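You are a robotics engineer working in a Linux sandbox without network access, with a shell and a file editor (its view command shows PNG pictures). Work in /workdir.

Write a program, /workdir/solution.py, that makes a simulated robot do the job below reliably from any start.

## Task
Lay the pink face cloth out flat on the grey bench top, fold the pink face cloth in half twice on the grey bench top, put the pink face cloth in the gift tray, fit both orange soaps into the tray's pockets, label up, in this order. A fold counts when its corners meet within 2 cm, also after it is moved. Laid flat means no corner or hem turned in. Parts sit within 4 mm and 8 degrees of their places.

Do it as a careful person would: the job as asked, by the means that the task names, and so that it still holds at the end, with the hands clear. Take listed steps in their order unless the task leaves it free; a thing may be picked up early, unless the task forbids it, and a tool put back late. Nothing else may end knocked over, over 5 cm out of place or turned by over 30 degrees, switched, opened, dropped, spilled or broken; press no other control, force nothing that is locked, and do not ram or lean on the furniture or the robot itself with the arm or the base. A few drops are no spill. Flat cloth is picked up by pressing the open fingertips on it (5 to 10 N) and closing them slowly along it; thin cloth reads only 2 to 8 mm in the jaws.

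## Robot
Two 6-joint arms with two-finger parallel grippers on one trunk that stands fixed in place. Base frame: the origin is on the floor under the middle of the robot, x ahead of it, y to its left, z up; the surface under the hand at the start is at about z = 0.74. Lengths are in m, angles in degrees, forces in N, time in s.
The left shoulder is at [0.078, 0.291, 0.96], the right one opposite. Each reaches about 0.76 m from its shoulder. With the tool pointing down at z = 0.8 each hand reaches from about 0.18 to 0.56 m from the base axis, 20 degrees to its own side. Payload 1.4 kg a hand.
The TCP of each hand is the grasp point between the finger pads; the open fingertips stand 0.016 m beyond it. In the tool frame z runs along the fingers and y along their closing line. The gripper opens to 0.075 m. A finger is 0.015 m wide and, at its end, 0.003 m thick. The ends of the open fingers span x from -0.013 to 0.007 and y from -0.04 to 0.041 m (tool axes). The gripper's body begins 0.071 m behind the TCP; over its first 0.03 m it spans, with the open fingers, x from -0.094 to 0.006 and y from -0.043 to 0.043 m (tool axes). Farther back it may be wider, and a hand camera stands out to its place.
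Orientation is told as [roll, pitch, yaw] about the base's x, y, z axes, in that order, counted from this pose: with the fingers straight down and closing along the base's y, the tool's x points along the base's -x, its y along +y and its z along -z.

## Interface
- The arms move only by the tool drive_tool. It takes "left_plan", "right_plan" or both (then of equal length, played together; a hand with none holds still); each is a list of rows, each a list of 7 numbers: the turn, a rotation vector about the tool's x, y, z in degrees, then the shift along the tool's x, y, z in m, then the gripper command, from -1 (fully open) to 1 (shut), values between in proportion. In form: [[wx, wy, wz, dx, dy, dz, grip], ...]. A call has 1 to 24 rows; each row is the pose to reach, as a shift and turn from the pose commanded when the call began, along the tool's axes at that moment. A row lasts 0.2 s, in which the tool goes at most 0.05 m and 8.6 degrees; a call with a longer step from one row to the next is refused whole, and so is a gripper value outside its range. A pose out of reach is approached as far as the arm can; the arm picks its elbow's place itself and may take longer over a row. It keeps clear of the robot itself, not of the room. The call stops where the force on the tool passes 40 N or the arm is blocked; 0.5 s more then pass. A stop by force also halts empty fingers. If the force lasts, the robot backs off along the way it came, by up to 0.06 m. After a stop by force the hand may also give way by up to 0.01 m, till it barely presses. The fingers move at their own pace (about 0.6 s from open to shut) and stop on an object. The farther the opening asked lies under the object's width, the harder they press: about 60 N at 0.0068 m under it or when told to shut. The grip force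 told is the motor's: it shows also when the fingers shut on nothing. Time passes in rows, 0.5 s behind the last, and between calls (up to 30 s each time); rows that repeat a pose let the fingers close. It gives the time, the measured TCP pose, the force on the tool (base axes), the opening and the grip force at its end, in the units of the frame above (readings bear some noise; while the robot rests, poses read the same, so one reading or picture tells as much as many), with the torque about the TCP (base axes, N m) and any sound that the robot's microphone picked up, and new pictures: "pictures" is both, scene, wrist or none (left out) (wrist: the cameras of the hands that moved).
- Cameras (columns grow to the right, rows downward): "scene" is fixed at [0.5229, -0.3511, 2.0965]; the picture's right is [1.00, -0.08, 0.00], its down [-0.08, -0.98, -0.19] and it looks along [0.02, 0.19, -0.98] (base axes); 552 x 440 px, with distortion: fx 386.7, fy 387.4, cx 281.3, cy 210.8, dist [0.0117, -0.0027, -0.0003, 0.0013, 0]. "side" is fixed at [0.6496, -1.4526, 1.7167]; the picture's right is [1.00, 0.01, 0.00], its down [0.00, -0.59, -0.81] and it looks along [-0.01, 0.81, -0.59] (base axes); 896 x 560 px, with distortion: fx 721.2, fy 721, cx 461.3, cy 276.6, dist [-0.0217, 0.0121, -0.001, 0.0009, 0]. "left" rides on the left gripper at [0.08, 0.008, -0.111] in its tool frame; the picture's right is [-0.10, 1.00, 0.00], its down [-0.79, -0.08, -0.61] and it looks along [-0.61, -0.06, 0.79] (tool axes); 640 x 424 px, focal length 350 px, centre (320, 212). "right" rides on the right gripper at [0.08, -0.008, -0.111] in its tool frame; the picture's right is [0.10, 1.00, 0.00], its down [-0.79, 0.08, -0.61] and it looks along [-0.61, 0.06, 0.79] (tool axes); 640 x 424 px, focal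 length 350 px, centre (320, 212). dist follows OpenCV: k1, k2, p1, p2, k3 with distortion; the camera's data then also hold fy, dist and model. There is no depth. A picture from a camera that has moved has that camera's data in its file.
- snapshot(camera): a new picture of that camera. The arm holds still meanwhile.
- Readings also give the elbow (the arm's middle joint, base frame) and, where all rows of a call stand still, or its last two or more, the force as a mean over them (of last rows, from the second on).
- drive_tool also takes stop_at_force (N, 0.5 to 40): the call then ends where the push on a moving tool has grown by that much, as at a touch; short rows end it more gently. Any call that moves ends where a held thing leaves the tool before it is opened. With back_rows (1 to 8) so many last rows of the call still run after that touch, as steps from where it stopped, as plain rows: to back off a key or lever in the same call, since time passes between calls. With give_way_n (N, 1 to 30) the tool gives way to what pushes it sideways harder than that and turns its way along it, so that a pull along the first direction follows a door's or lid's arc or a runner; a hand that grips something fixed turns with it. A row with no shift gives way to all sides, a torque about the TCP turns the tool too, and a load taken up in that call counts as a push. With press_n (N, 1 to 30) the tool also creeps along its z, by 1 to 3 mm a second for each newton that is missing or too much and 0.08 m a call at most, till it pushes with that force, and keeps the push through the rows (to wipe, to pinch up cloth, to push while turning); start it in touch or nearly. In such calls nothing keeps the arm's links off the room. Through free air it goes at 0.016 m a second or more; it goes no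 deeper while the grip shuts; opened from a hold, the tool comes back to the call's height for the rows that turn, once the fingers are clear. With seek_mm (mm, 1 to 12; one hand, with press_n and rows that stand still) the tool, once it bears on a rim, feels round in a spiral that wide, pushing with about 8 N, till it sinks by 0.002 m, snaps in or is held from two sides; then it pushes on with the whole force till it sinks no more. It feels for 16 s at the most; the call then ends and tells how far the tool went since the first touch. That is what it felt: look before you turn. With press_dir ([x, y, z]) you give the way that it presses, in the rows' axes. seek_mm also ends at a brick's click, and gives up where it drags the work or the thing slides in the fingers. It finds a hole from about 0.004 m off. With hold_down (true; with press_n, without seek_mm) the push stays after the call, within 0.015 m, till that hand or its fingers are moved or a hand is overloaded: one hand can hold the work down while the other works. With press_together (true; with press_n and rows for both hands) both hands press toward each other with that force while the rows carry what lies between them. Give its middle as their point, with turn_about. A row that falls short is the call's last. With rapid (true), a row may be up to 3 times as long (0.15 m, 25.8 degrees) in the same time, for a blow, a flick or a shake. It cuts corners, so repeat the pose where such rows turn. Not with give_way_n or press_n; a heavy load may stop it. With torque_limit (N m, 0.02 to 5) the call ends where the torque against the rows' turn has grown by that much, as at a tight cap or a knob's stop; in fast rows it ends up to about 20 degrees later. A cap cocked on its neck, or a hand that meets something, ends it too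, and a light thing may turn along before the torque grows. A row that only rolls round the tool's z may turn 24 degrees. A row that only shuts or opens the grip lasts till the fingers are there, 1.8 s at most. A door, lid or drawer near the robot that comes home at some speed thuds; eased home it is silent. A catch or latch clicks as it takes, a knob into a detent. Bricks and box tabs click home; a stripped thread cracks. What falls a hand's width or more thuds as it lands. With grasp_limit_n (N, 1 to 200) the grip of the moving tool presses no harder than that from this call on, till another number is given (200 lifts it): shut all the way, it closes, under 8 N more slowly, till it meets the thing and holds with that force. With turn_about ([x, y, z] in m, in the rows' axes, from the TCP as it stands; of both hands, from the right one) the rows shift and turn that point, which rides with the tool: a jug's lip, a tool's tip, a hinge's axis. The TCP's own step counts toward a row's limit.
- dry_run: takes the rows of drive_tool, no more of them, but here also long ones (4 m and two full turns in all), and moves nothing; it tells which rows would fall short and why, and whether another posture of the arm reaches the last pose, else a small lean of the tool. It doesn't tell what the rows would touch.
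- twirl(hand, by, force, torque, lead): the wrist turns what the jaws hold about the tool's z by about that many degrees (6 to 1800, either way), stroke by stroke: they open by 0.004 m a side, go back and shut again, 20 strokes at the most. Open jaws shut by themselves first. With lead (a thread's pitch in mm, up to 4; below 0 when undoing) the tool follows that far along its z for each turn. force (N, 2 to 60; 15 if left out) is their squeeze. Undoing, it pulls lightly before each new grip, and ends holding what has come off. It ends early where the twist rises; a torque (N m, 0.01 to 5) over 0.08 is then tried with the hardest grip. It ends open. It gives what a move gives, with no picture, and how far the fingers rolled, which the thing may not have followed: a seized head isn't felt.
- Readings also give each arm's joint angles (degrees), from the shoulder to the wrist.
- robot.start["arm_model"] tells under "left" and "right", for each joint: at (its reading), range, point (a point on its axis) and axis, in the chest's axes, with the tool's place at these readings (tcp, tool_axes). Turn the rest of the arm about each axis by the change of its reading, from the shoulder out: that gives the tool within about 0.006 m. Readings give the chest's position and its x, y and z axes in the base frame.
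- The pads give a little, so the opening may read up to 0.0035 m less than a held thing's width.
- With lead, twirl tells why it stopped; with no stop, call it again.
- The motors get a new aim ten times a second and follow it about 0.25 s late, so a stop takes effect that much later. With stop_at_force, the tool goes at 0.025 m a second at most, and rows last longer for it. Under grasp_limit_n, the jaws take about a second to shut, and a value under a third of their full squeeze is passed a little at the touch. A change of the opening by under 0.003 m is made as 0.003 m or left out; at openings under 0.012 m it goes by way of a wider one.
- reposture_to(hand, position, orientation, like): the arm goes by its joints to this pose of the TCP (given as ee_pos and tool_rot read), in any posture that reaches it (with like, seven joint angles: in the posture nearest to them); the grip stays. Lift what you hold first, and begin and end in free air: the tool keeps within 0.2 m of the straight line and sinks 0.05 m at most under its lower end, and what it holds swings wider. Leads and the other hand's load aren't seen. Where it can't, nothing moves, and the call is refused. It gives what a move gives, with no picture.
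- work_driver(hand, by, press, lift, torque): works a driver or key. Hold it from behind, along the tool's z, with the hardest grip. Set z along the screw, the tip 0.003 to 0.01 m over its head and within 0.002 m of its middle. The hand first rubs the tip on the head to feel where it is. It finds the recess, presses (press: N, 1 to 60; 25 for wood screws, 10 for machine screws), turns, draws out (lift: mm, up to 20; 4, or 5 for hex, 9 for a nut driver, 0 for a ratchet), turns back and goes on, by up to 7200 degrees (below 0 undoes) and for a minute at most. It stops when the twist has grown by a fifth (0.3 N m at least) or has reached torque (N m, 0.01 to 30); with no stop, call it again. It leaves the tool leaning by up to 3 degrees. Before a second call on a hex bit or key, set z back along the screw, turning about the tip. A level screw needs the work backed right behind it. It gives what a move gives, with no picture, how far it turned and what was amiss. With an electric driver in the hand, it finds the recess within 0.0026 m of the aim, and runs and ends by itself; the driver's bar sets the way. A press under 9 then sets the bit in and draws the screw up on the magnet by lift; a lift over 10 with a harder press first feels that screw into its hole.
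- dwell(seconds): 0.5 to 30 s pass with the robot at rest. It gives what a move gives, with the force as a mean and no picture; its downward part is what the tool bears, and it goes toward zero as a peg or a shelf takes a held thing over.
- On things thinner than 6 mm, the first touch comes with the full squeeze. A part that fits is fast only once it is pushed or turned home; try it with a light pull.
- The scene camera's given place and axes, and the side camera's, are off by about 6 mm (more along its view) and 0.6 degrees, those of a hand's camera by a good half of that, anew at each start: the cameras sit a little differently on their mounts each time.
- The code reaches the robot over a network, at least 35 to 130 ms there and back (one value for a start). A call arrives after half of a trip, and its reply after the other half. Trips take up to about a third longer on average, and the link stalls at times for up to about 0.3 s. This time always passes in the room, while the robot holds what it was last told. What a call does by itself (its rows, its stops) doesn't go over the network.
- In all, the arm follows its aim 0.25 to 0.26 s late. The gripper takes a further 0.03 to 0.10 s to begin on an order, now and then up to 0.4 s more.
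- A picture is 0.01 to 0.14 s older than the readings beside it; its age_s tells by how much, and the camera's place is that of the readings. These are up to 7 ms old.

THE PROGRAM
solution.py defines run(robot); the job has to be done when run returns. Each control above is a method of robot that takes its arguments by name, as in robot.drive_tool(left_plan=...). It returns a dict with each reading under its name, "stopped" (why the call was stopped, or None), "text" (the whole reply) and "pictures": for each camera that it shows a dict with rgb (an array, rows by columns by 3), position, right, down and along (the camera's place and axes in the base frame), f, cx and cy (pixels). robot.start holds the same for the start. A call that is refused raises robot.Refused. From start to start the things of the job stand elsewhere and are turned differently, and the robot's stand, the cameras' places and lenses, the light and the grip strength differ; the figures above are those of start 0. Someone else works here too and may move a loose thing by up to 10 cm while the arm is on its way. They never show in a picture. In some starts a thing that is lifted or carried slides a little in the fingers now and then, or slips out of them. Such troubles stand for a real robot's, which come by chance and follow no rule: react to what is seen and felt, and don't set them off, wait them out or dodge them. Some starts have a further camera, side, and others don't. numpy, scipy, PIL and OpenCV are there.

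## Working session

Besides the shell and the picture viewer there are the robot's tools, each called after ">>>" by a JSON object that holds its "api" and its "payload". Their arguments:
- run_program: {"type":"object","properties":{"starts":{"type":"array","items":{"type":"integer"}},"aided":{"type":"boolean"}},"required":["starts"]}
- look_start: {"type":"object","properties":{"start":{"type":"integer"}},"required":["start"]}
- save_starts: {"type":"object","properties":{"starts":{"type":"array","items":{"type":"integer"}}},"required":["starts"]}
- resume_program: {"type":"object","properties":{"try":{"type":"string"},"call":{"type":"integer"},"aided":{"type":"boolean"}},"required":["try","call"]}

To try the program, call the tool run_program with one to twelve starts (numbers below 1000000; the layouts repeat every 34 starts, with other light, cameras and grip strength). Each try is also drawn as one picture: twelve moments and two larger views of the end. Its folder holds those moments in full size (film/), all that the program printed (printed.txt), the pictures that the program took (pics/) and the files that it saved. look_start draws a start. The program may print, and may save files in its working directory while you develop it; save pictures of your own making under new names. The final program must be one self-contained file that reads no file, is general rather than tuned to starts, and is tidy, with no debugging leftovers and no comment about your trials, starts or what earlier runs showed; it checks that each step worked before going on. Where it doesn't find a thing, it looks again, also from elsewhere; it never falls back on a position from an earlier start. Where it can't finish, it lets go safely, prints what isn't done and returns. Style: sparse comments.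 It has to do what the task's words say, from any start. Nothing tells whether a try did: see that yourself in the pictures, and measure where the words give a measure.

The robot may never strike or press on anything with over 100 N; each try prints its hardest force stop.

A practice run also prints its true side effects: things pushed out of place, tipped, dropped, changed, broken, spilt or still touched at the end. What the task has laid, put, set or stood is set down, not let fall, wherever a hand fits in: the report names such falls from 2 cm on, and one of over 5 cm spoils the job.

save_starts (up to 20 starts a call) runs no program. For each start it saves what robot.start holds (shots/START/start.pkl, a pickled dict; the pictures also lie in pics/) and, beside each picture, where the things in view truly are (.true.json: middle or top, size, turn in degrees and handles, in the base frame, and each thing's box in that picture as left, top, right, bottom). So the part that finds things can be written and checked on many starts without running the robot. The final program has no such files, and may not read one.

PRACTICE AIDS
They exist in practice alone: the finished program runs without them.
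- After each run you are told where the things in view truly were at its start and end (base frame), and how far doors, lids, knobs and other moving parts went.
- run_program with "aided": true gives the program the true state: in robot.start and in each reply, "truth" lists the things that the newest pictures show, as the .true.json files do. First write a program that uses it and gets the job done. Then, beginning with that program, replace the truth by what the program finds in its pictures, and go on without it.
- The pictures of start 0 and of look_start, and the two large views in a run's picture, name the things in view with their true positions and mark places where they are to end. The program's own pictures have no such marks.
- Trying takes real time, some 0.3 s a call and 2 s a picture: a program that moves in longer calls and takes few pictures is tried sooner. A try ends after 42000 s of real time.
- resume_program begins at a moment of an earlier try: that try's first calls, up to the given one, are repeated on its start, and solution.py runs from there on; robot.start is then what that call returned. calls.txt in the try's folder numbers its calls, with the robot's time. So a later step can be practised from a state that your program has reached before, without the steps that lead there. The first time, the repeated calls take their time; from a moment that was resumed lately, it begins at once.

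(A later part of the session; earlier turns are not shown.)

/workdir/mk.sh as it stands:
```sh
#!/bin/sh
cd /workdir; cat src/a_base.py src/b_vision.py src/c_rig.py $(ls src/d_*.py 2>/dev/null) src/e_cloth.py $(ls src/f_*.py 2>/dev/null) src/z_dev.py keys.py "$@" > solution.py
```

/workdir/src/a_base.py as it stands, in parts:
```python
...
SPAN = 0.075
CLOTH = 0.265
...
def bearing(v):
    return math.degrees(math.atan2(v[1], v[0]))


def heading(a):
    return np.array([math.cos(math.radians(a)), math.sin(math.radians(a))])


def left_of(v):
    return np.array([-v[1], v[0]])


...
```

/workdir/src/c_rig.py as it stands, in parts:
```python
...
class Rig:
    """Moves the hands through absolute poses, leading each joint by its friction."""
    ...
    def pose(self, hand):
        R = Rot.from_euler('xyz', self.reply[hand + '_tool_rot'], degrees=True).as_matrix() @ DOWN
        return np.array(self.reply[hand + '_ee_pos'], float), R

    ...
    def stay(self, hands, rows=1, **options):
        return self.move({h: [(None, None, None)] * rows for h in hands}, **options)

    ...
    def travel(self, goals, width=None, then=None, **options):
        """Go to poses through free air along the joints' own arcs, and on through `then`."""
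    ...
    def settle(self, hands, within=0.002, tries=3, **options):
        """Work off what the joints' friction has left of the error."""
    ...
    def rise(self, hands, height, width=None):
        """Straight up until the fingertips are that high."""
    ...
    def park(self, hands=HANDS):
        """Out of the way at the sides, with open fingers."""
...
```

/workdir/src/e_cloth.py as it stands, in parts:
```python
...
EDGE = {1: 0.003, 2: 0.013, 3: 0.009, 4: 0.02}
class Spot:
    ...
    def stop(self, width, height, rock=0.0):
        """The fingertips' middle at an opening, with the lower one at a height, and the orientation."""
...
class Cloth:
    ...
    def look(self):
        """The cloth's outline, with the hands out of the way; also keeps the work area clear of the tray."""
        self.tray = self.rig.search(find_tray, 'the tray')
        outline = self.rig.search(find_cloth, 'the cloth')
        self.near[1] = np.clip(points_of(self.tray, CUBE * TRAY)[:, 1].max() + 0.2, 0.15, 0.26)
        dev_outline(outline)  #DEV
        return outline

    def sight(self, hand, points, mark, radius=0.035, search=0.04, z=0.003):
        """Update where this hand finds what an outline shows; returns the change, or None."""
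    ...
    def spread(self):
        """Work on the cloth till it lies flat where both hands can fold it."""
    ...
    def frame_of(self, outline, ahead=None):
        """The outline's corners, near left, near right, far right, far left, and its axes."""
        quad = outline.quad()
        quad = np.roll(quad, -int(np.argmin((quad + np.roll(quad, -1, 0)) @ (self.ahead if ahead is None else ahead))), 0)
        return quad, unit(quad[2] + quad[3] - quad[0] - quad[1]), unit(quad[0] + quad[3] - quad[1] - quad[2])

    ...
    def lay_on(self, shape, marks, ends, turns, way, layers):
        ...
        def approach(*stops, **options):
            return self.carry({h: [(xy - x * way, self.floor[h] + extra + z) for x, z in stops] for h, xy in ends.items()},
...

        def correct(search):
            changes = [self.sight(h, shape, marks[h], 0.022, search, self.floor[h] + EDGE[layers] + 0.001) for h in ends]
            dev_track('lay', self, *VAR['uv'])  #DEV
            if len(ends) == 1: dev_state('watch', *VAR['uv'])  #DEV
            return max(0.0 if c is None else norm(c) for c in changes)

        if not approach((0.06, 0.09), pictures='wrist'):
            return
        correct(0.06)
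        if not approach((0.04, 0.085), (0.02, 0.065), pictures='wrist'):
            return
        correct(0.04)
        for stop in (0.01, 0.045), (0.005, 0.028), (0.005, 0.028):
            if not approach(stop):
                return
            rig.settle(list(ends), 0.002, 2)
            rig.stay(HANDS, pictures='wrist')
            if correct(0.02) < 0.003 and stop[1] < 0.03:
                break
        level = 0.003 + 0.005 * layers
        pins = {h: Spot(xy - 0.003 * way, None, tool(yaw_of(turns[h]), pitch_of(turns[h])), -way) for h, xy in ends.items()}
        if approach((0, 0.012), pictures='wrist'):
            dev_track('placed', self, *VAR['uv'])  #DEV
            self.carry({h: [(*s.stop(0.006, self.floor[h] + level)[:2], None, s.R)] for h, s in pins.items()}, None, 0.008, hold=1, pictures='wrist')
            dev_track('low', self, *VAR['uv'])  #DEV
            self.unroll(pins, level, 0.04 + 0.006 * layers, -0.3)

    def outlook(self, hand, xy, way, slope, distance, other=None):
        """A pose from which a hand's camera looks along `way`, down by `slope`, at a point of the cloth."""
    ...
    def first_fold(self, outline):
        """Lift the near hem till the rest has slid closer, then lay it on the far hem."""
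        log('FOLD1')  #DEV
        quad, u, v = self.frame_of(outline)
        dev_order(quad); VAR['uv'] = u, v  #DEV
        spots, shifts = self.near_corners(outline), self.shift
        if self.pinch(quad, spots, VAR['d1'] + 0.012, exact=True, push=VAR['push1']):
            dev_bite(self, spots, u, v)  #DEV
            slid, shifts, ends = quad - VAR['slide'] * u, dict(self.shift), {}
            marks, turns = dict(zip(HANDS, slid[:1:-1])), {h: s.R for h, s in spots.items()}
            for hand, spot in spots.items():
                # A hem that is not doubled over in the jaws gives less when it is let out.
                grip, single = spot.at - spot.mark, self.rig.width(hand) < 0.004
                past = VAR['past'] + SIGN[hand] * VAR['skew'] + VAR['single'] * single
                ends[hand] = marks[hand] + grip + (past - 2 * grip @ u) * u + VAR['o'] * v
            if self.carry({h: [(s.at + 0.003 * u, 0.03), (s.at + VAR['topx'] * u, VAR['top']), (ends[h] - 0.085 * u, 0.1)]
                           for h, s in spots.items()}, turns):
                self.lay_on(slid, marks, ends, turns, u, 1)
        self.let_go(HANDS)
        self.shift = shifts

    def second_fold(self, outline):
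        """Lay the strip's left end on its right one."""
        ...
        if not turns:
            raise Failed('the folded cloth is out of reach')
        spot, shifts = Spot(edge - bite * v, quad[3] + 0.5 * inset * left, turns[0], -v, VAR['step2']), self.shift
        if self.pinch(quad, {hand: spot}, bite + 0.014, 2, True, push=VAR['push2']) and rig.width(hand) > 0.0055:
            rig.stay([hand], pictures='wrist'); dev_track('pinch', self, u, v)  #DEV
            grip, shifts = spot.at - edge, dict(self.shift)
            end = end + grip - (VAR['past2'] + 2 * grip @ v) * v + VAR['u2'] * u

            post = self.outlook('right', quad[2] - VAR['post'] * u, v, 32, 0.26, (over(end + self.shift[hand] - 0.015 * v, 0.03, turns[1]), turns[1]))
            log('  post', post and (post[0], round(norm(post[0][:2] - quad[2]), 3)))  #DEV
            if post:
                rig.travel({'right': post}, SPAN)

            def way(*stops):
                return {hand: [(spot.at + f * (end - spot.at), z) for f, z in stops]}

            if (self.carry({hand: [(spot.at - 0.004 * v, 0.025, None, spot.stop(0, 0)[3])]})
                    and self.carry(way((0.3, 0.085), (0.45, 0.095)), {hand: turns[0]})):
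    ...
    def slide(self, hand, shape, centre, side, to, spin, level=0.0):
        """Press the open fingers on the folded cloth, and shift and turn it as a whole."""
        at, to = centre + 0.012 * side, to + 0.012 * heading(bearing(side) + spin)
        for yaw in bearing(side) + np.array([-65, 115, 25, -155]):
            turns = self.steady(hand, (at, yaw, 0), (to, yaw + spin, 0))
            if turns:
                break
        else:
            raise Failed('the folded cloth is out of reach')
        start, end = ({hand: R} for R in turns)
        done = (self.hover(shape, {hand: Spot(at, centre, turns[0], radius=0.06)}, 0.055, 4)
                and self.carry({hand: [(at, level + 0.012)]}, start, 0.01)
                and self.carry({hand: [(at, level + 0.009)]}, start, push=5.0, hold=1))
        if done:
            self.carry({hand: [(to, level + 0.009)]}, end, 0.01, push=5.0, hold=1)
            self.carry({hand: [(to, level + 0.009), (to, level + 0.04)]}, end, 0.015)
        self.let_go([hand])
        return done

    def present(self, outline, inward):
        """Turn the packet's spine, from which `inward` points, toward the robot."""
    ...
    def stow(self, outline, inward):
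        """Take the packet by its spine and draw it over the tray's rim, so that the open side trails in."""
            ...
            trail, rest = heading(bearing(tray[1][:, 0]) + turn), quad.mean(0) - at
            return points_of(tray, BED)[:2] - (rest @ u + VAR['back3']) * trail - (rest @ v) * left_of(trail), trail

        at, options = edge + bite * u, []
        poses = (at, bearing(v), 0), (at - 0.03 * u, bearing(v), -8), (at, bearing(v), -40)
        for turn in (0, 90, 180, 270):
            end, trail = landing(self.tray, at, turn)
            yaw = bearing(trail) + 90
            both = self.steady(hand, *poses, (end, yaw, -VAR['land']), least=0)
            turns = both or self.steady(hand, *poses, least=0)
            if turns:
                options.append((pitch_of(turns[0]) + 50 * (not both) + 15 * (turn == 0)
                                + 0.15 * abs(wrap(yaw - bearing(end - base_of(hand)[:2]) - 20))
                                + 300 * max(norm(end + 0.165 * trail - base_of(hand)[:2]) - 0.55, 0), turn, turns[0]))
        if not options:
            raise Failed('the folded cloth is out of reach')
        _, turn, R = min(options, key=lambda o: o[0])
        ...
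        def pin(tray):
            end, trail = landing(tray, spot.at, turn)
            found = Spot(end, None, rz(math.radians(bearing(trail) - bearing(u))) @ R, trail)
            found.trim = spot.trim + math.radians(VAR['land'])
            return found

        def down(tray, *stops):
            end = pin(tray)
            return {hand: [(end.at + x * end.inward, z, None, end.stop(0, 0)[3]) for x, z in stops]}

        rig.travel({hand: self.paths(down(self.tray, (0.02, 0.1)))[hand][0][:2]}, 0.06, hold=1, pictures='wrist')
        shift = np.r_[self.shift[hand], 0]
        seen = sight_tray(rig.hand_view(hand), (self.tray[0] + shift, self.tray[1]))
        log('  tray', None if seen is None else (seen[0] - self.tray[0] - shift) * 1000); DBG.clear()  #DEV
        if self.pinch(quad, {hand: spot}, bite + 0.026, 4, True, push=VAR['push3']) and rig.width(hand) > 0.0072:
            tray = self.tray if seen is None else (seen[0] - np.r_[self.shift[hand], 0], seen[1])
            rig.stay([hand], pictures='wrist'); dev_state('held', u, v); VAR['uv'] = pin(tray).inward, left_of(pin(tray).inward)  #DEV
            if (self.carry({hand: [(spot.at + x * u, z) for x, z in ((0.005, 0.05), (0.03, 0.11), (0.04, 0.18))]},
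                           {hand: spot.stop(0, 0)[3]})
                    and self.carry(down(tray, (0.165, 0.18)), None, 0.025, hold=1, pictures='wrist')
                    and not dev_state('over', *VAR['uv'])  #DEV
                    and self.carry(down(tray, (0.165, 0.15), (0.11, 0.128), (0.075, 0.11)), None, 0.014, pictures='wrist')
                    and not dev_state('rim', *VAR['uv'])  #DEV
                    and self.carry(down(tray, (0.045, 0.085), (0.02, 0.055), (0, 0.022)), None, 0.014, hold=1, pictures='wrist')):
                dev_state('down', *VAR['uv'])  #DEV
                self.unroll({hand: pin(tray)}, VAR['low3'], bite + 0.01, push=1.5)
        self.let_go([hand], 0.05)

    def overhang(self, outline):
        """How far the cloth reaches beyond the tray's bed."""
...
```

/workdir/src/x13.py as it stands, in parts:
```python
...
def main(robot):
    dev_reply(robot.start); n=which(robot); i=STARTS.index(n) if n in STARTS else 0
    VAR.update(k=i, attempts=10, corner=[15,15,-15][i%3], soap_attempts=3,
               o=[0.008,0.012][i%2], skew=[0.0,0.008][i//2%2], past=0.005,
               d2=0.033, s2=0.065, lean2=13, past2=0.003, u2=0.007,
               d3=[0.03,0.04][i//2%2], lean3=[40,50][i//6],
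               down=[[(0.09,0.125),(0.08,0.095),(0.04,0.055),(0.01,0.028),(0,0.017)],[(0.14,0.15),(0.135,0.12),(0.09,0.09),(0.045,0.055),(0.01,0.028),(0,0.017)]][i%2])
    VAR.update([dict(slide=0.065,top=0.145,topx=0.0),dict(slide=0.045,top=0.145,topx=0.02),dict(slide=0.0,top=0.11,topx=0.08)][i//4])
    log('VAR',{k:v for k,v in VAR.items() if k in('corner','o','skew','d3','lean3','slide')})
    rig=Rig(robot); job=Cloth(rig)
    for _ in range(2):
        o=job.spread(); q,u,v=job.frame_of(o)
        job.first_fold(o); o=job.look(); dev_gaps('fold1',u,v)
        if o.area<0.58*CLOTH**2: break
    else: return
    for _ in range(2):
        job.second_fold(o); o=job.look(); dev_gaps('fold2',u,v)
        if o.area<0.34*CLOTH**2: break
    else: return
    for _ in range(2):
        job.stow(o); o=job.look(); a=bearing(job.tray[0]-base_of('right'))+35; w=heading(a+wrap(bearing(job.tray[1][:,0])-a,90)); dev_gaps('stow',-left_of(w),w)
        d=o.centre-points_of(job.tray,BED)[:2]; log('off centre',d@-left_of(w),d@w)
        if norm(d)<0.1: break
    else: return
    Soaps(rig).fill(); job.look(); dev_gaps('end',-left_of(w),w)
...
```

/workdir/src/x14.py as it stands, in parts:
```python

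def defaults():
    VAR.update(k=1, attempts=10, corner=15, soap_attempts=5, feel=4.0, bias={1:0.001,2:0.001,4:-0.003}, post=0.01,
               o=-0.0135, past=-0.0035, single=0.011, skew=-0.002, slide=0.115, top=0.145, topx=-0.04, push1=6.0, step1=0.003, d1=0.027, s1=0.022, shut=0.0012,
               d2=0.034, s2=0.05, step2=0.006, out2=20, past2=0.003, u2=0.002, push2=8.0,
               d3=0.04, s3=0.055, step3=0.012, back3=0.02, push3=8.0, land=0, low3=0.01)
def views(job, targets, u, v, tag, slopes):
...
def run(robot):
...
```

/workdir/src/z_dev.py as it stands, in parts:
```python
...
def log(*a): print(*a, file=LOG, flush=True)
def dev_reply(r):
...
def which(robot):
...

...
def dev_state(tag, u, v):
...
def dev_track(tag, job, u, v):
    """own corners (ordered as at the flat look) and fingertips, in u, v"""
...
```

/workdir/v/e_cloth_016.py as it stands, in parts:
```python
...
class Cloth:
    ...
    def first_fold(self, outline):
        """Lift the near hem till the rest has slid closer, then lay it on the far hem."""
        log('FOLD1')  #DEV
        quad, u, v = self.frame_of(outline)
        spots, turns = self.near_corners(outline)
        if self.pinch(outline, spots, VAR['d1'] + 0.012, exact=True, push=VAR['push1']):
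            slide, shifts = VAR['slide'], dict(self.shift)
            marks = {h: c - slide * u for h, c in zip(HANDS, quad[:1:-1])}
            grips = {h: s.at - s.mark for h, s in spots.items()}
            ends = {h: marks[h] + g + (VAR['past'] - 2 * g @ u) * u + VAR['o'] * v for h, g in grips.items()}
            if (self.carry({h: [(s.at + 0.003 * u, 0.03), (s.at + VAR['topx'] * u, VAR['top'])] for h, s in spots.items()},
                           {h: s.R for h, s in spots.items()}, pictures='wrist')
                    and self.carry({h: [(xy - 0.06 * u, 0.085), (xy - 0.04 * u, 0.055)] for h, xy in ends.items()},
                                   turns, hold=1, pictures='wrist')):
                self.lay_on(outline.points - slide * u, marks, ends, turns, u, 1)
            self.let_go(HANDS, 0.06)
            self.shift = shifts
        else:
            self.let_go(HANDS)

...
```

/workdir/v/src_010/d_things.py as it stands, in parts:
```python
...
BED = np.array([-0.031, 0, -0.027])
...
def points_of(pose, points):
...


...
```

View /workdir/v/m0.png

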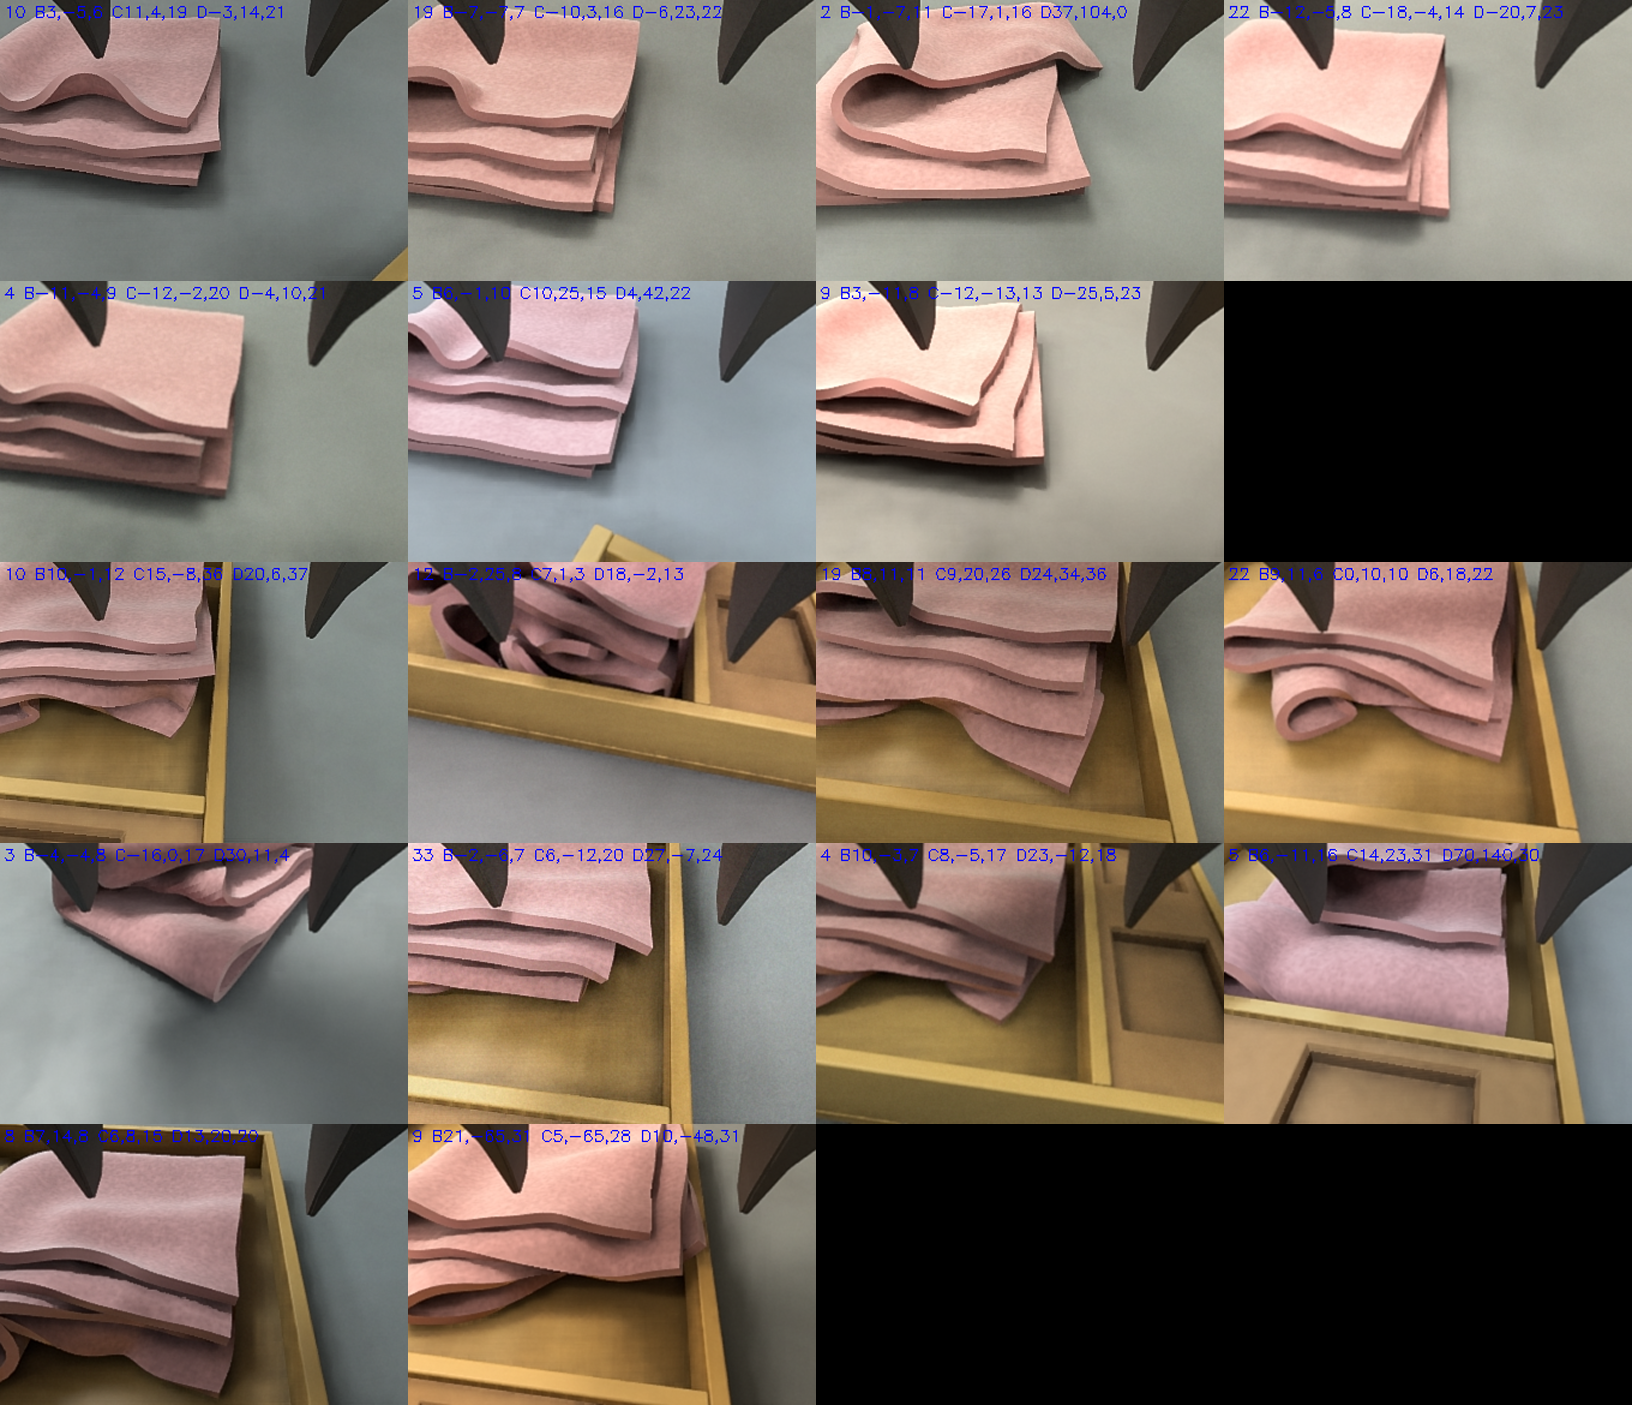

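```bash
cd /workdir; python3 - <<'E'
s=open('src/e_cloth.py').read()
def rep(a,b):
    global s
    assert a in s,a
    s=s.replace(a,b)
a=s.index("        def correct(search):"); b=s.index("        level = 0.003 + 0.005 * layers")
s=s[:a]+'''        def correct(search):
            for hand in ends:
                change = self.sight(hand, shape, marks[hand], 0.022, search, self.floor[hand] + EDGE[layers] + 0.001)
                if len(ends) == 1 and change is not None and abs(change @ left_of(way)) < 0.028:
                    # The camera looks along the hem and judges that distance less well than the arm keeps it.
                    self.shift[hand] = self.shift[hand] - (change @ left_of(way)) * left_of(way)
            dev_track('lay', self, *VAR['uv'])  #DEV

        for search, *stops in VAR['lay'][layers]:
            if not approach(*stops):
                return
            if search < 0.03:
                rig.settle(list(ends), 0.002, 2)
            rig.stay(list(ends), pictures='wrist')
            correct(search)
'''+s[b:]
rep("if approach((0, 0.012), pictures='wrist'):","if approach((0.005, 0.026), (0, 0.012), pictures='wrist'):")
rep("(s.at + VAR['topx'] * u, VAR['top']), (ends[h] - 0.085 * u, 0.1)]","(s.at + VAR['topx'] * u, VAR['top'])]")
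a=s.index("\n            post = self.outlook"); b=s.index("\n            def way(*stops):")
s=s[:a]+s[b:]
rep('''        at, to = centre + 0.012 * side, to + 0.012 * heading(bearing(side) + spin)
        for yaw in bearing(side) + np.array([-65, 115, 25, -155]):
''','''        at, to = centre + VAR['off'] * heading(bearing(side) - 45), to + VAR['off'] * heading(bearing(side) - 45 + spin)
        for yaw in bearing(side) + np.array([-125, 55, -105, -65]):
''')
rep("radius=0.06)}, 0.055, 4)","radius=0.06)}, 0.066, 4)")
rep('''        def down(tray, *stops):
            end = pin(tray)
            return {hand: [(end.at + x * end.inward, z, None, end.stop(0, 0)[3]) for x, z in stops]}
''','''        def down(tray, *stops):
            end = pin(tray)
            return {hand: [(end.at + x * end.inward, z, None, end.stop(0, 0, 0.016 * math.sin(math.radians(lean)))[3])
                           for x, z, lean in stops]}
''')
rep("down(self.tray, (0.02, 0.1))","down(self.tray, (0.02, 0.1, 0))")
rep("(0.04, 0.18))]","(0.04, 0.165))]")
rep("down(tray, (0.165, 0.18))","down(tray, (0.16, 0.165, 35))")
rep("down(tray, (0.165, 0.15), (0.11, 0.128), (0.075, 0.11))","down(tray, (0.16, VAR['rim'], 35), (0.11, VAR['rim'] - 0.012, 35), (0.075, VAR['rim'] - 0.027, 30))")
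rep("down(tray, (0.045, 0.085), (0.02, 0.055), (0, 0.022))","down(tray, (0.045, VAR['rim'] - 0.048, 20), (0.02, 0.05, 10), (0, 0.022, 0))")
rep("(end, yaw, -VAR['land']), least=0)","(end, yaw, 0), (end + 0.06 * trail, yaw, -25), least=0)")
rep("            found.trim = spot.trim + math.radians(VAR['land'])\n","            found.trim = spot.trim\n")
open('src/e_cloth.py','w').write(s)
s=open('src/x14.py').read()
rep("o=-0.0135, past=-0.0035, single=0.011","o=-0.0105, past=-0.005, single=0.003")
rep("u2=0.002","u2=0.007")
rep("land=0, low3=0.01)","""low3=0.01, off=0.015, rim=0.125,
               lay={1:((0.06,(0.11,0.085),(0.1,0.06)),(0.04,(0.062,0.075),(0.04,0.068)),(0.02,(0.022,0.055),(0.012,0.04))),
                    2:((0.06,(0.062,0.088)),(0.04,(0.042,0.08),(0.022,0.062)),(0.02,(0.011,0.045)))})""")
open('src/x14.py','w').write(s)
E
cat > src/x15.py <<'E'
STARTS=[2,3,12,22,9,8,19,26,5,10,4,33]
def view(job,tag,xy,way,slope,hands,u,v):
    for h in hands:
        g=job.outlook(h,xy,way,slope,0.16)
        if g and job.rig.travel({h:g},SPAN,hold=1,pictures='wrist'):
            dev_view(job,tag,h,xy,way); job.rig.rise([h],0.1); return h
    log('  no view',tag)
def main(robot):
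    dev_reply(robot.start); n=which(robot); i=STARTS.index(n) if n in STARTS else 0; defaults()
    V=[dict(d3=0.04),dict(d3=0.03,rim=0.132)][i%2]; VAR.update(V); log('VAR',V)
    rig=Rig(robot); job=Cloth(rig)
    for _ in range(2):
        VAR['pairs']=None
        o=job.spread(); q,u,v=job.frame_of(o)
        job.first_fold(o); o=job.look()
        if o.area<0.58*CLOTH**2: break
    else: return
    q,u,v=job.frame_of(o); dev_state('fold1',u,v)
    view(job,'stripR',q[2],v,45,['right'],u,v); rig.park(['right']); view(job,'stripL',q[3],-v,45,['left'],u,v)
    for _ in range(3):
        job.second_fold(o); o=job.look(); dev_state('fold2',u,v)
        if o.area<0.45*CLOTH**2: break
    if o.area>0.36*CLOTH**2: return
    q,u,v=job.frame_of(o)
    view(job,'packR',q[2],v,48,['right'],u,v); rig.park(['right']); inward=-v
    for _ in range(2):
        o,inward=job.present(o,inward); q,u,v=job.frame_of(o,inward)
        view(job,'packL',q[3],-v,48,['left'],u,v); rig.park(['left'])
        job.stow(o,inward); o=job.look(); w=VAR['uv'][0]; dev_state('stow',*VAR['uv'])
        log('off centre',np.array(VAR['uv'])@(o.centre-points_of(job.tray,BED)[:2]),'area',round(o.area/CLOTH**2,3),'overhang',round(job.overhang(o),3))
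        if job.overhang(o)<0.06: break
    q,u,v=job.frame_of(o,w)
    for tag,way in (('trayOpen',-u),('trayHem',-v)):
        view(job,tag,q[3],way,58,['right','left'],u,v); rig.park()
E
cat >> src/z_dev.py <<'E'
def dev_view(job, tag, hand, xy, way):
    P = VAR['pairs']; oc = np.array(TRUTH['pink face cloth']['own_corners'])[[P['right'][1], P['right'][0], P['left'][0], P['left'][1]]]
    rig = job.rig; pic = dict(rig.reply['pictures'][hand]); pic['rgb'] = np.asarray(pic['rgb'], np.uint8)
    __import__('pickle').dump(dict(pic=pic, pose=rig.pose(hand), hand=hand, xy=xy + job.shift[hand], way=way, oc=oc, mounts=rig.arms[hand].mounts, floor=job.floor[hand]), open(f'view_{tag}_{NOW[0]:.0f}.pkl', 'wb'))
    log('  view', tag, hand)
E
./mk.sh src/x14.py src/x15.py; for n in 4 2; do SEQ="[2,3,4,4]" python3 fake.py $n; grep EXC -A8 log.txt; grep "view\|options\|^TR placed" log.txt | cut -c1-100; done; rm view_*.pkl
```

```text
4 267.4
TR placed L tip [438, 250, 4] C [501, 250, 6] D [623, 246, 2] sh [12, -7] | R tip [444, 37, -3] B [5
  view stripR right
  view stripL left
TR placed L tip [425, 45, 7] C [504, 246, 6] D [626, 241, 2] sh [4, -1] | R tip [204, -530, 170] B [
  view packR right
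  view packL left
  options [(31, 0, 12), (22, 90, 12), (87, 180, 12), (78, 270, 12)]
  view packL left
  options [(27, 0, 8), (18, 90, 8), (83, 180, 8), (74, 270, 8)]
  no view trayOpen
  view trayHem left
2 282.79999999999995
TR placed L tip [439, 250, 4] C [561, 329, 5] D [685, 354, 3] sh [13, -1] | R tip [446, 38, -3] B [5
  view stripR right
  view stripL left
TR placed L tip [425, 46, 7] C [561, 328, 5] D [685, 353, 3] sh [4, 1] | R tip [209, -530, 170] B [5
  view packR right
  view packL left
  options [(98, 0, 14), (39, 90, 32), (50, 180, 14), (94, 270, 14)]
  view packL left
  options [(96, 0, 12), (41, 90, 34), (52, 180, 16), (92, 270, 12)]
  view trayOpen right
  no view trayHem
```

```bash
cd /workdir; ls src; wc -l src/*.py; cat mk.sh
```

```text
a_base.py
b_vision.py
c_rig.py
d_things.py
e_cloth.py
f_soap.py
x10.py
x11.py
x12.py
x13.py
x14.py
x15.py
x16.py
x17.py
x18.py
x19.py
x20.py
x21.py
x22.py
x23.py
x24.py
x25.py
x26.py
x9.py
z_dev.py
   204 src/a_base.py
   242 src/b_vision.py
   256 src/c_rig.py
   197 src/d_things.py
   589 src/e_cloth.py
   200 src/f_soap.py
    21 src/x10.py
     6 src/x11.py
    38 src/x12.py
    30 src/x13.py
    16 src/x14.py
    34 src/x15.py
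    30 src/x16.py
     7 src/x17.py
    14 src/x18.py
    35 src/x19.py
    50 src/x20.py
    33 src/x21.py
    39 src/x22.py
    55 src/x23.py
    22 src/x24.py
    54 src/x25.py
    67 src/x26.py
    21 src/x9.py
    84 src/z_dev.py
  2344 total
#!/bin/sh
cd /workdir; cat src/a_base.py src/b_vision.py src/c_rig.py $(ls src/d_*.py 2>/dev/null) src/e_cloth.py $(ls src/f_*.py 2>/dev/null) src/z_dev.py keys.py "$@" > solution.py
```

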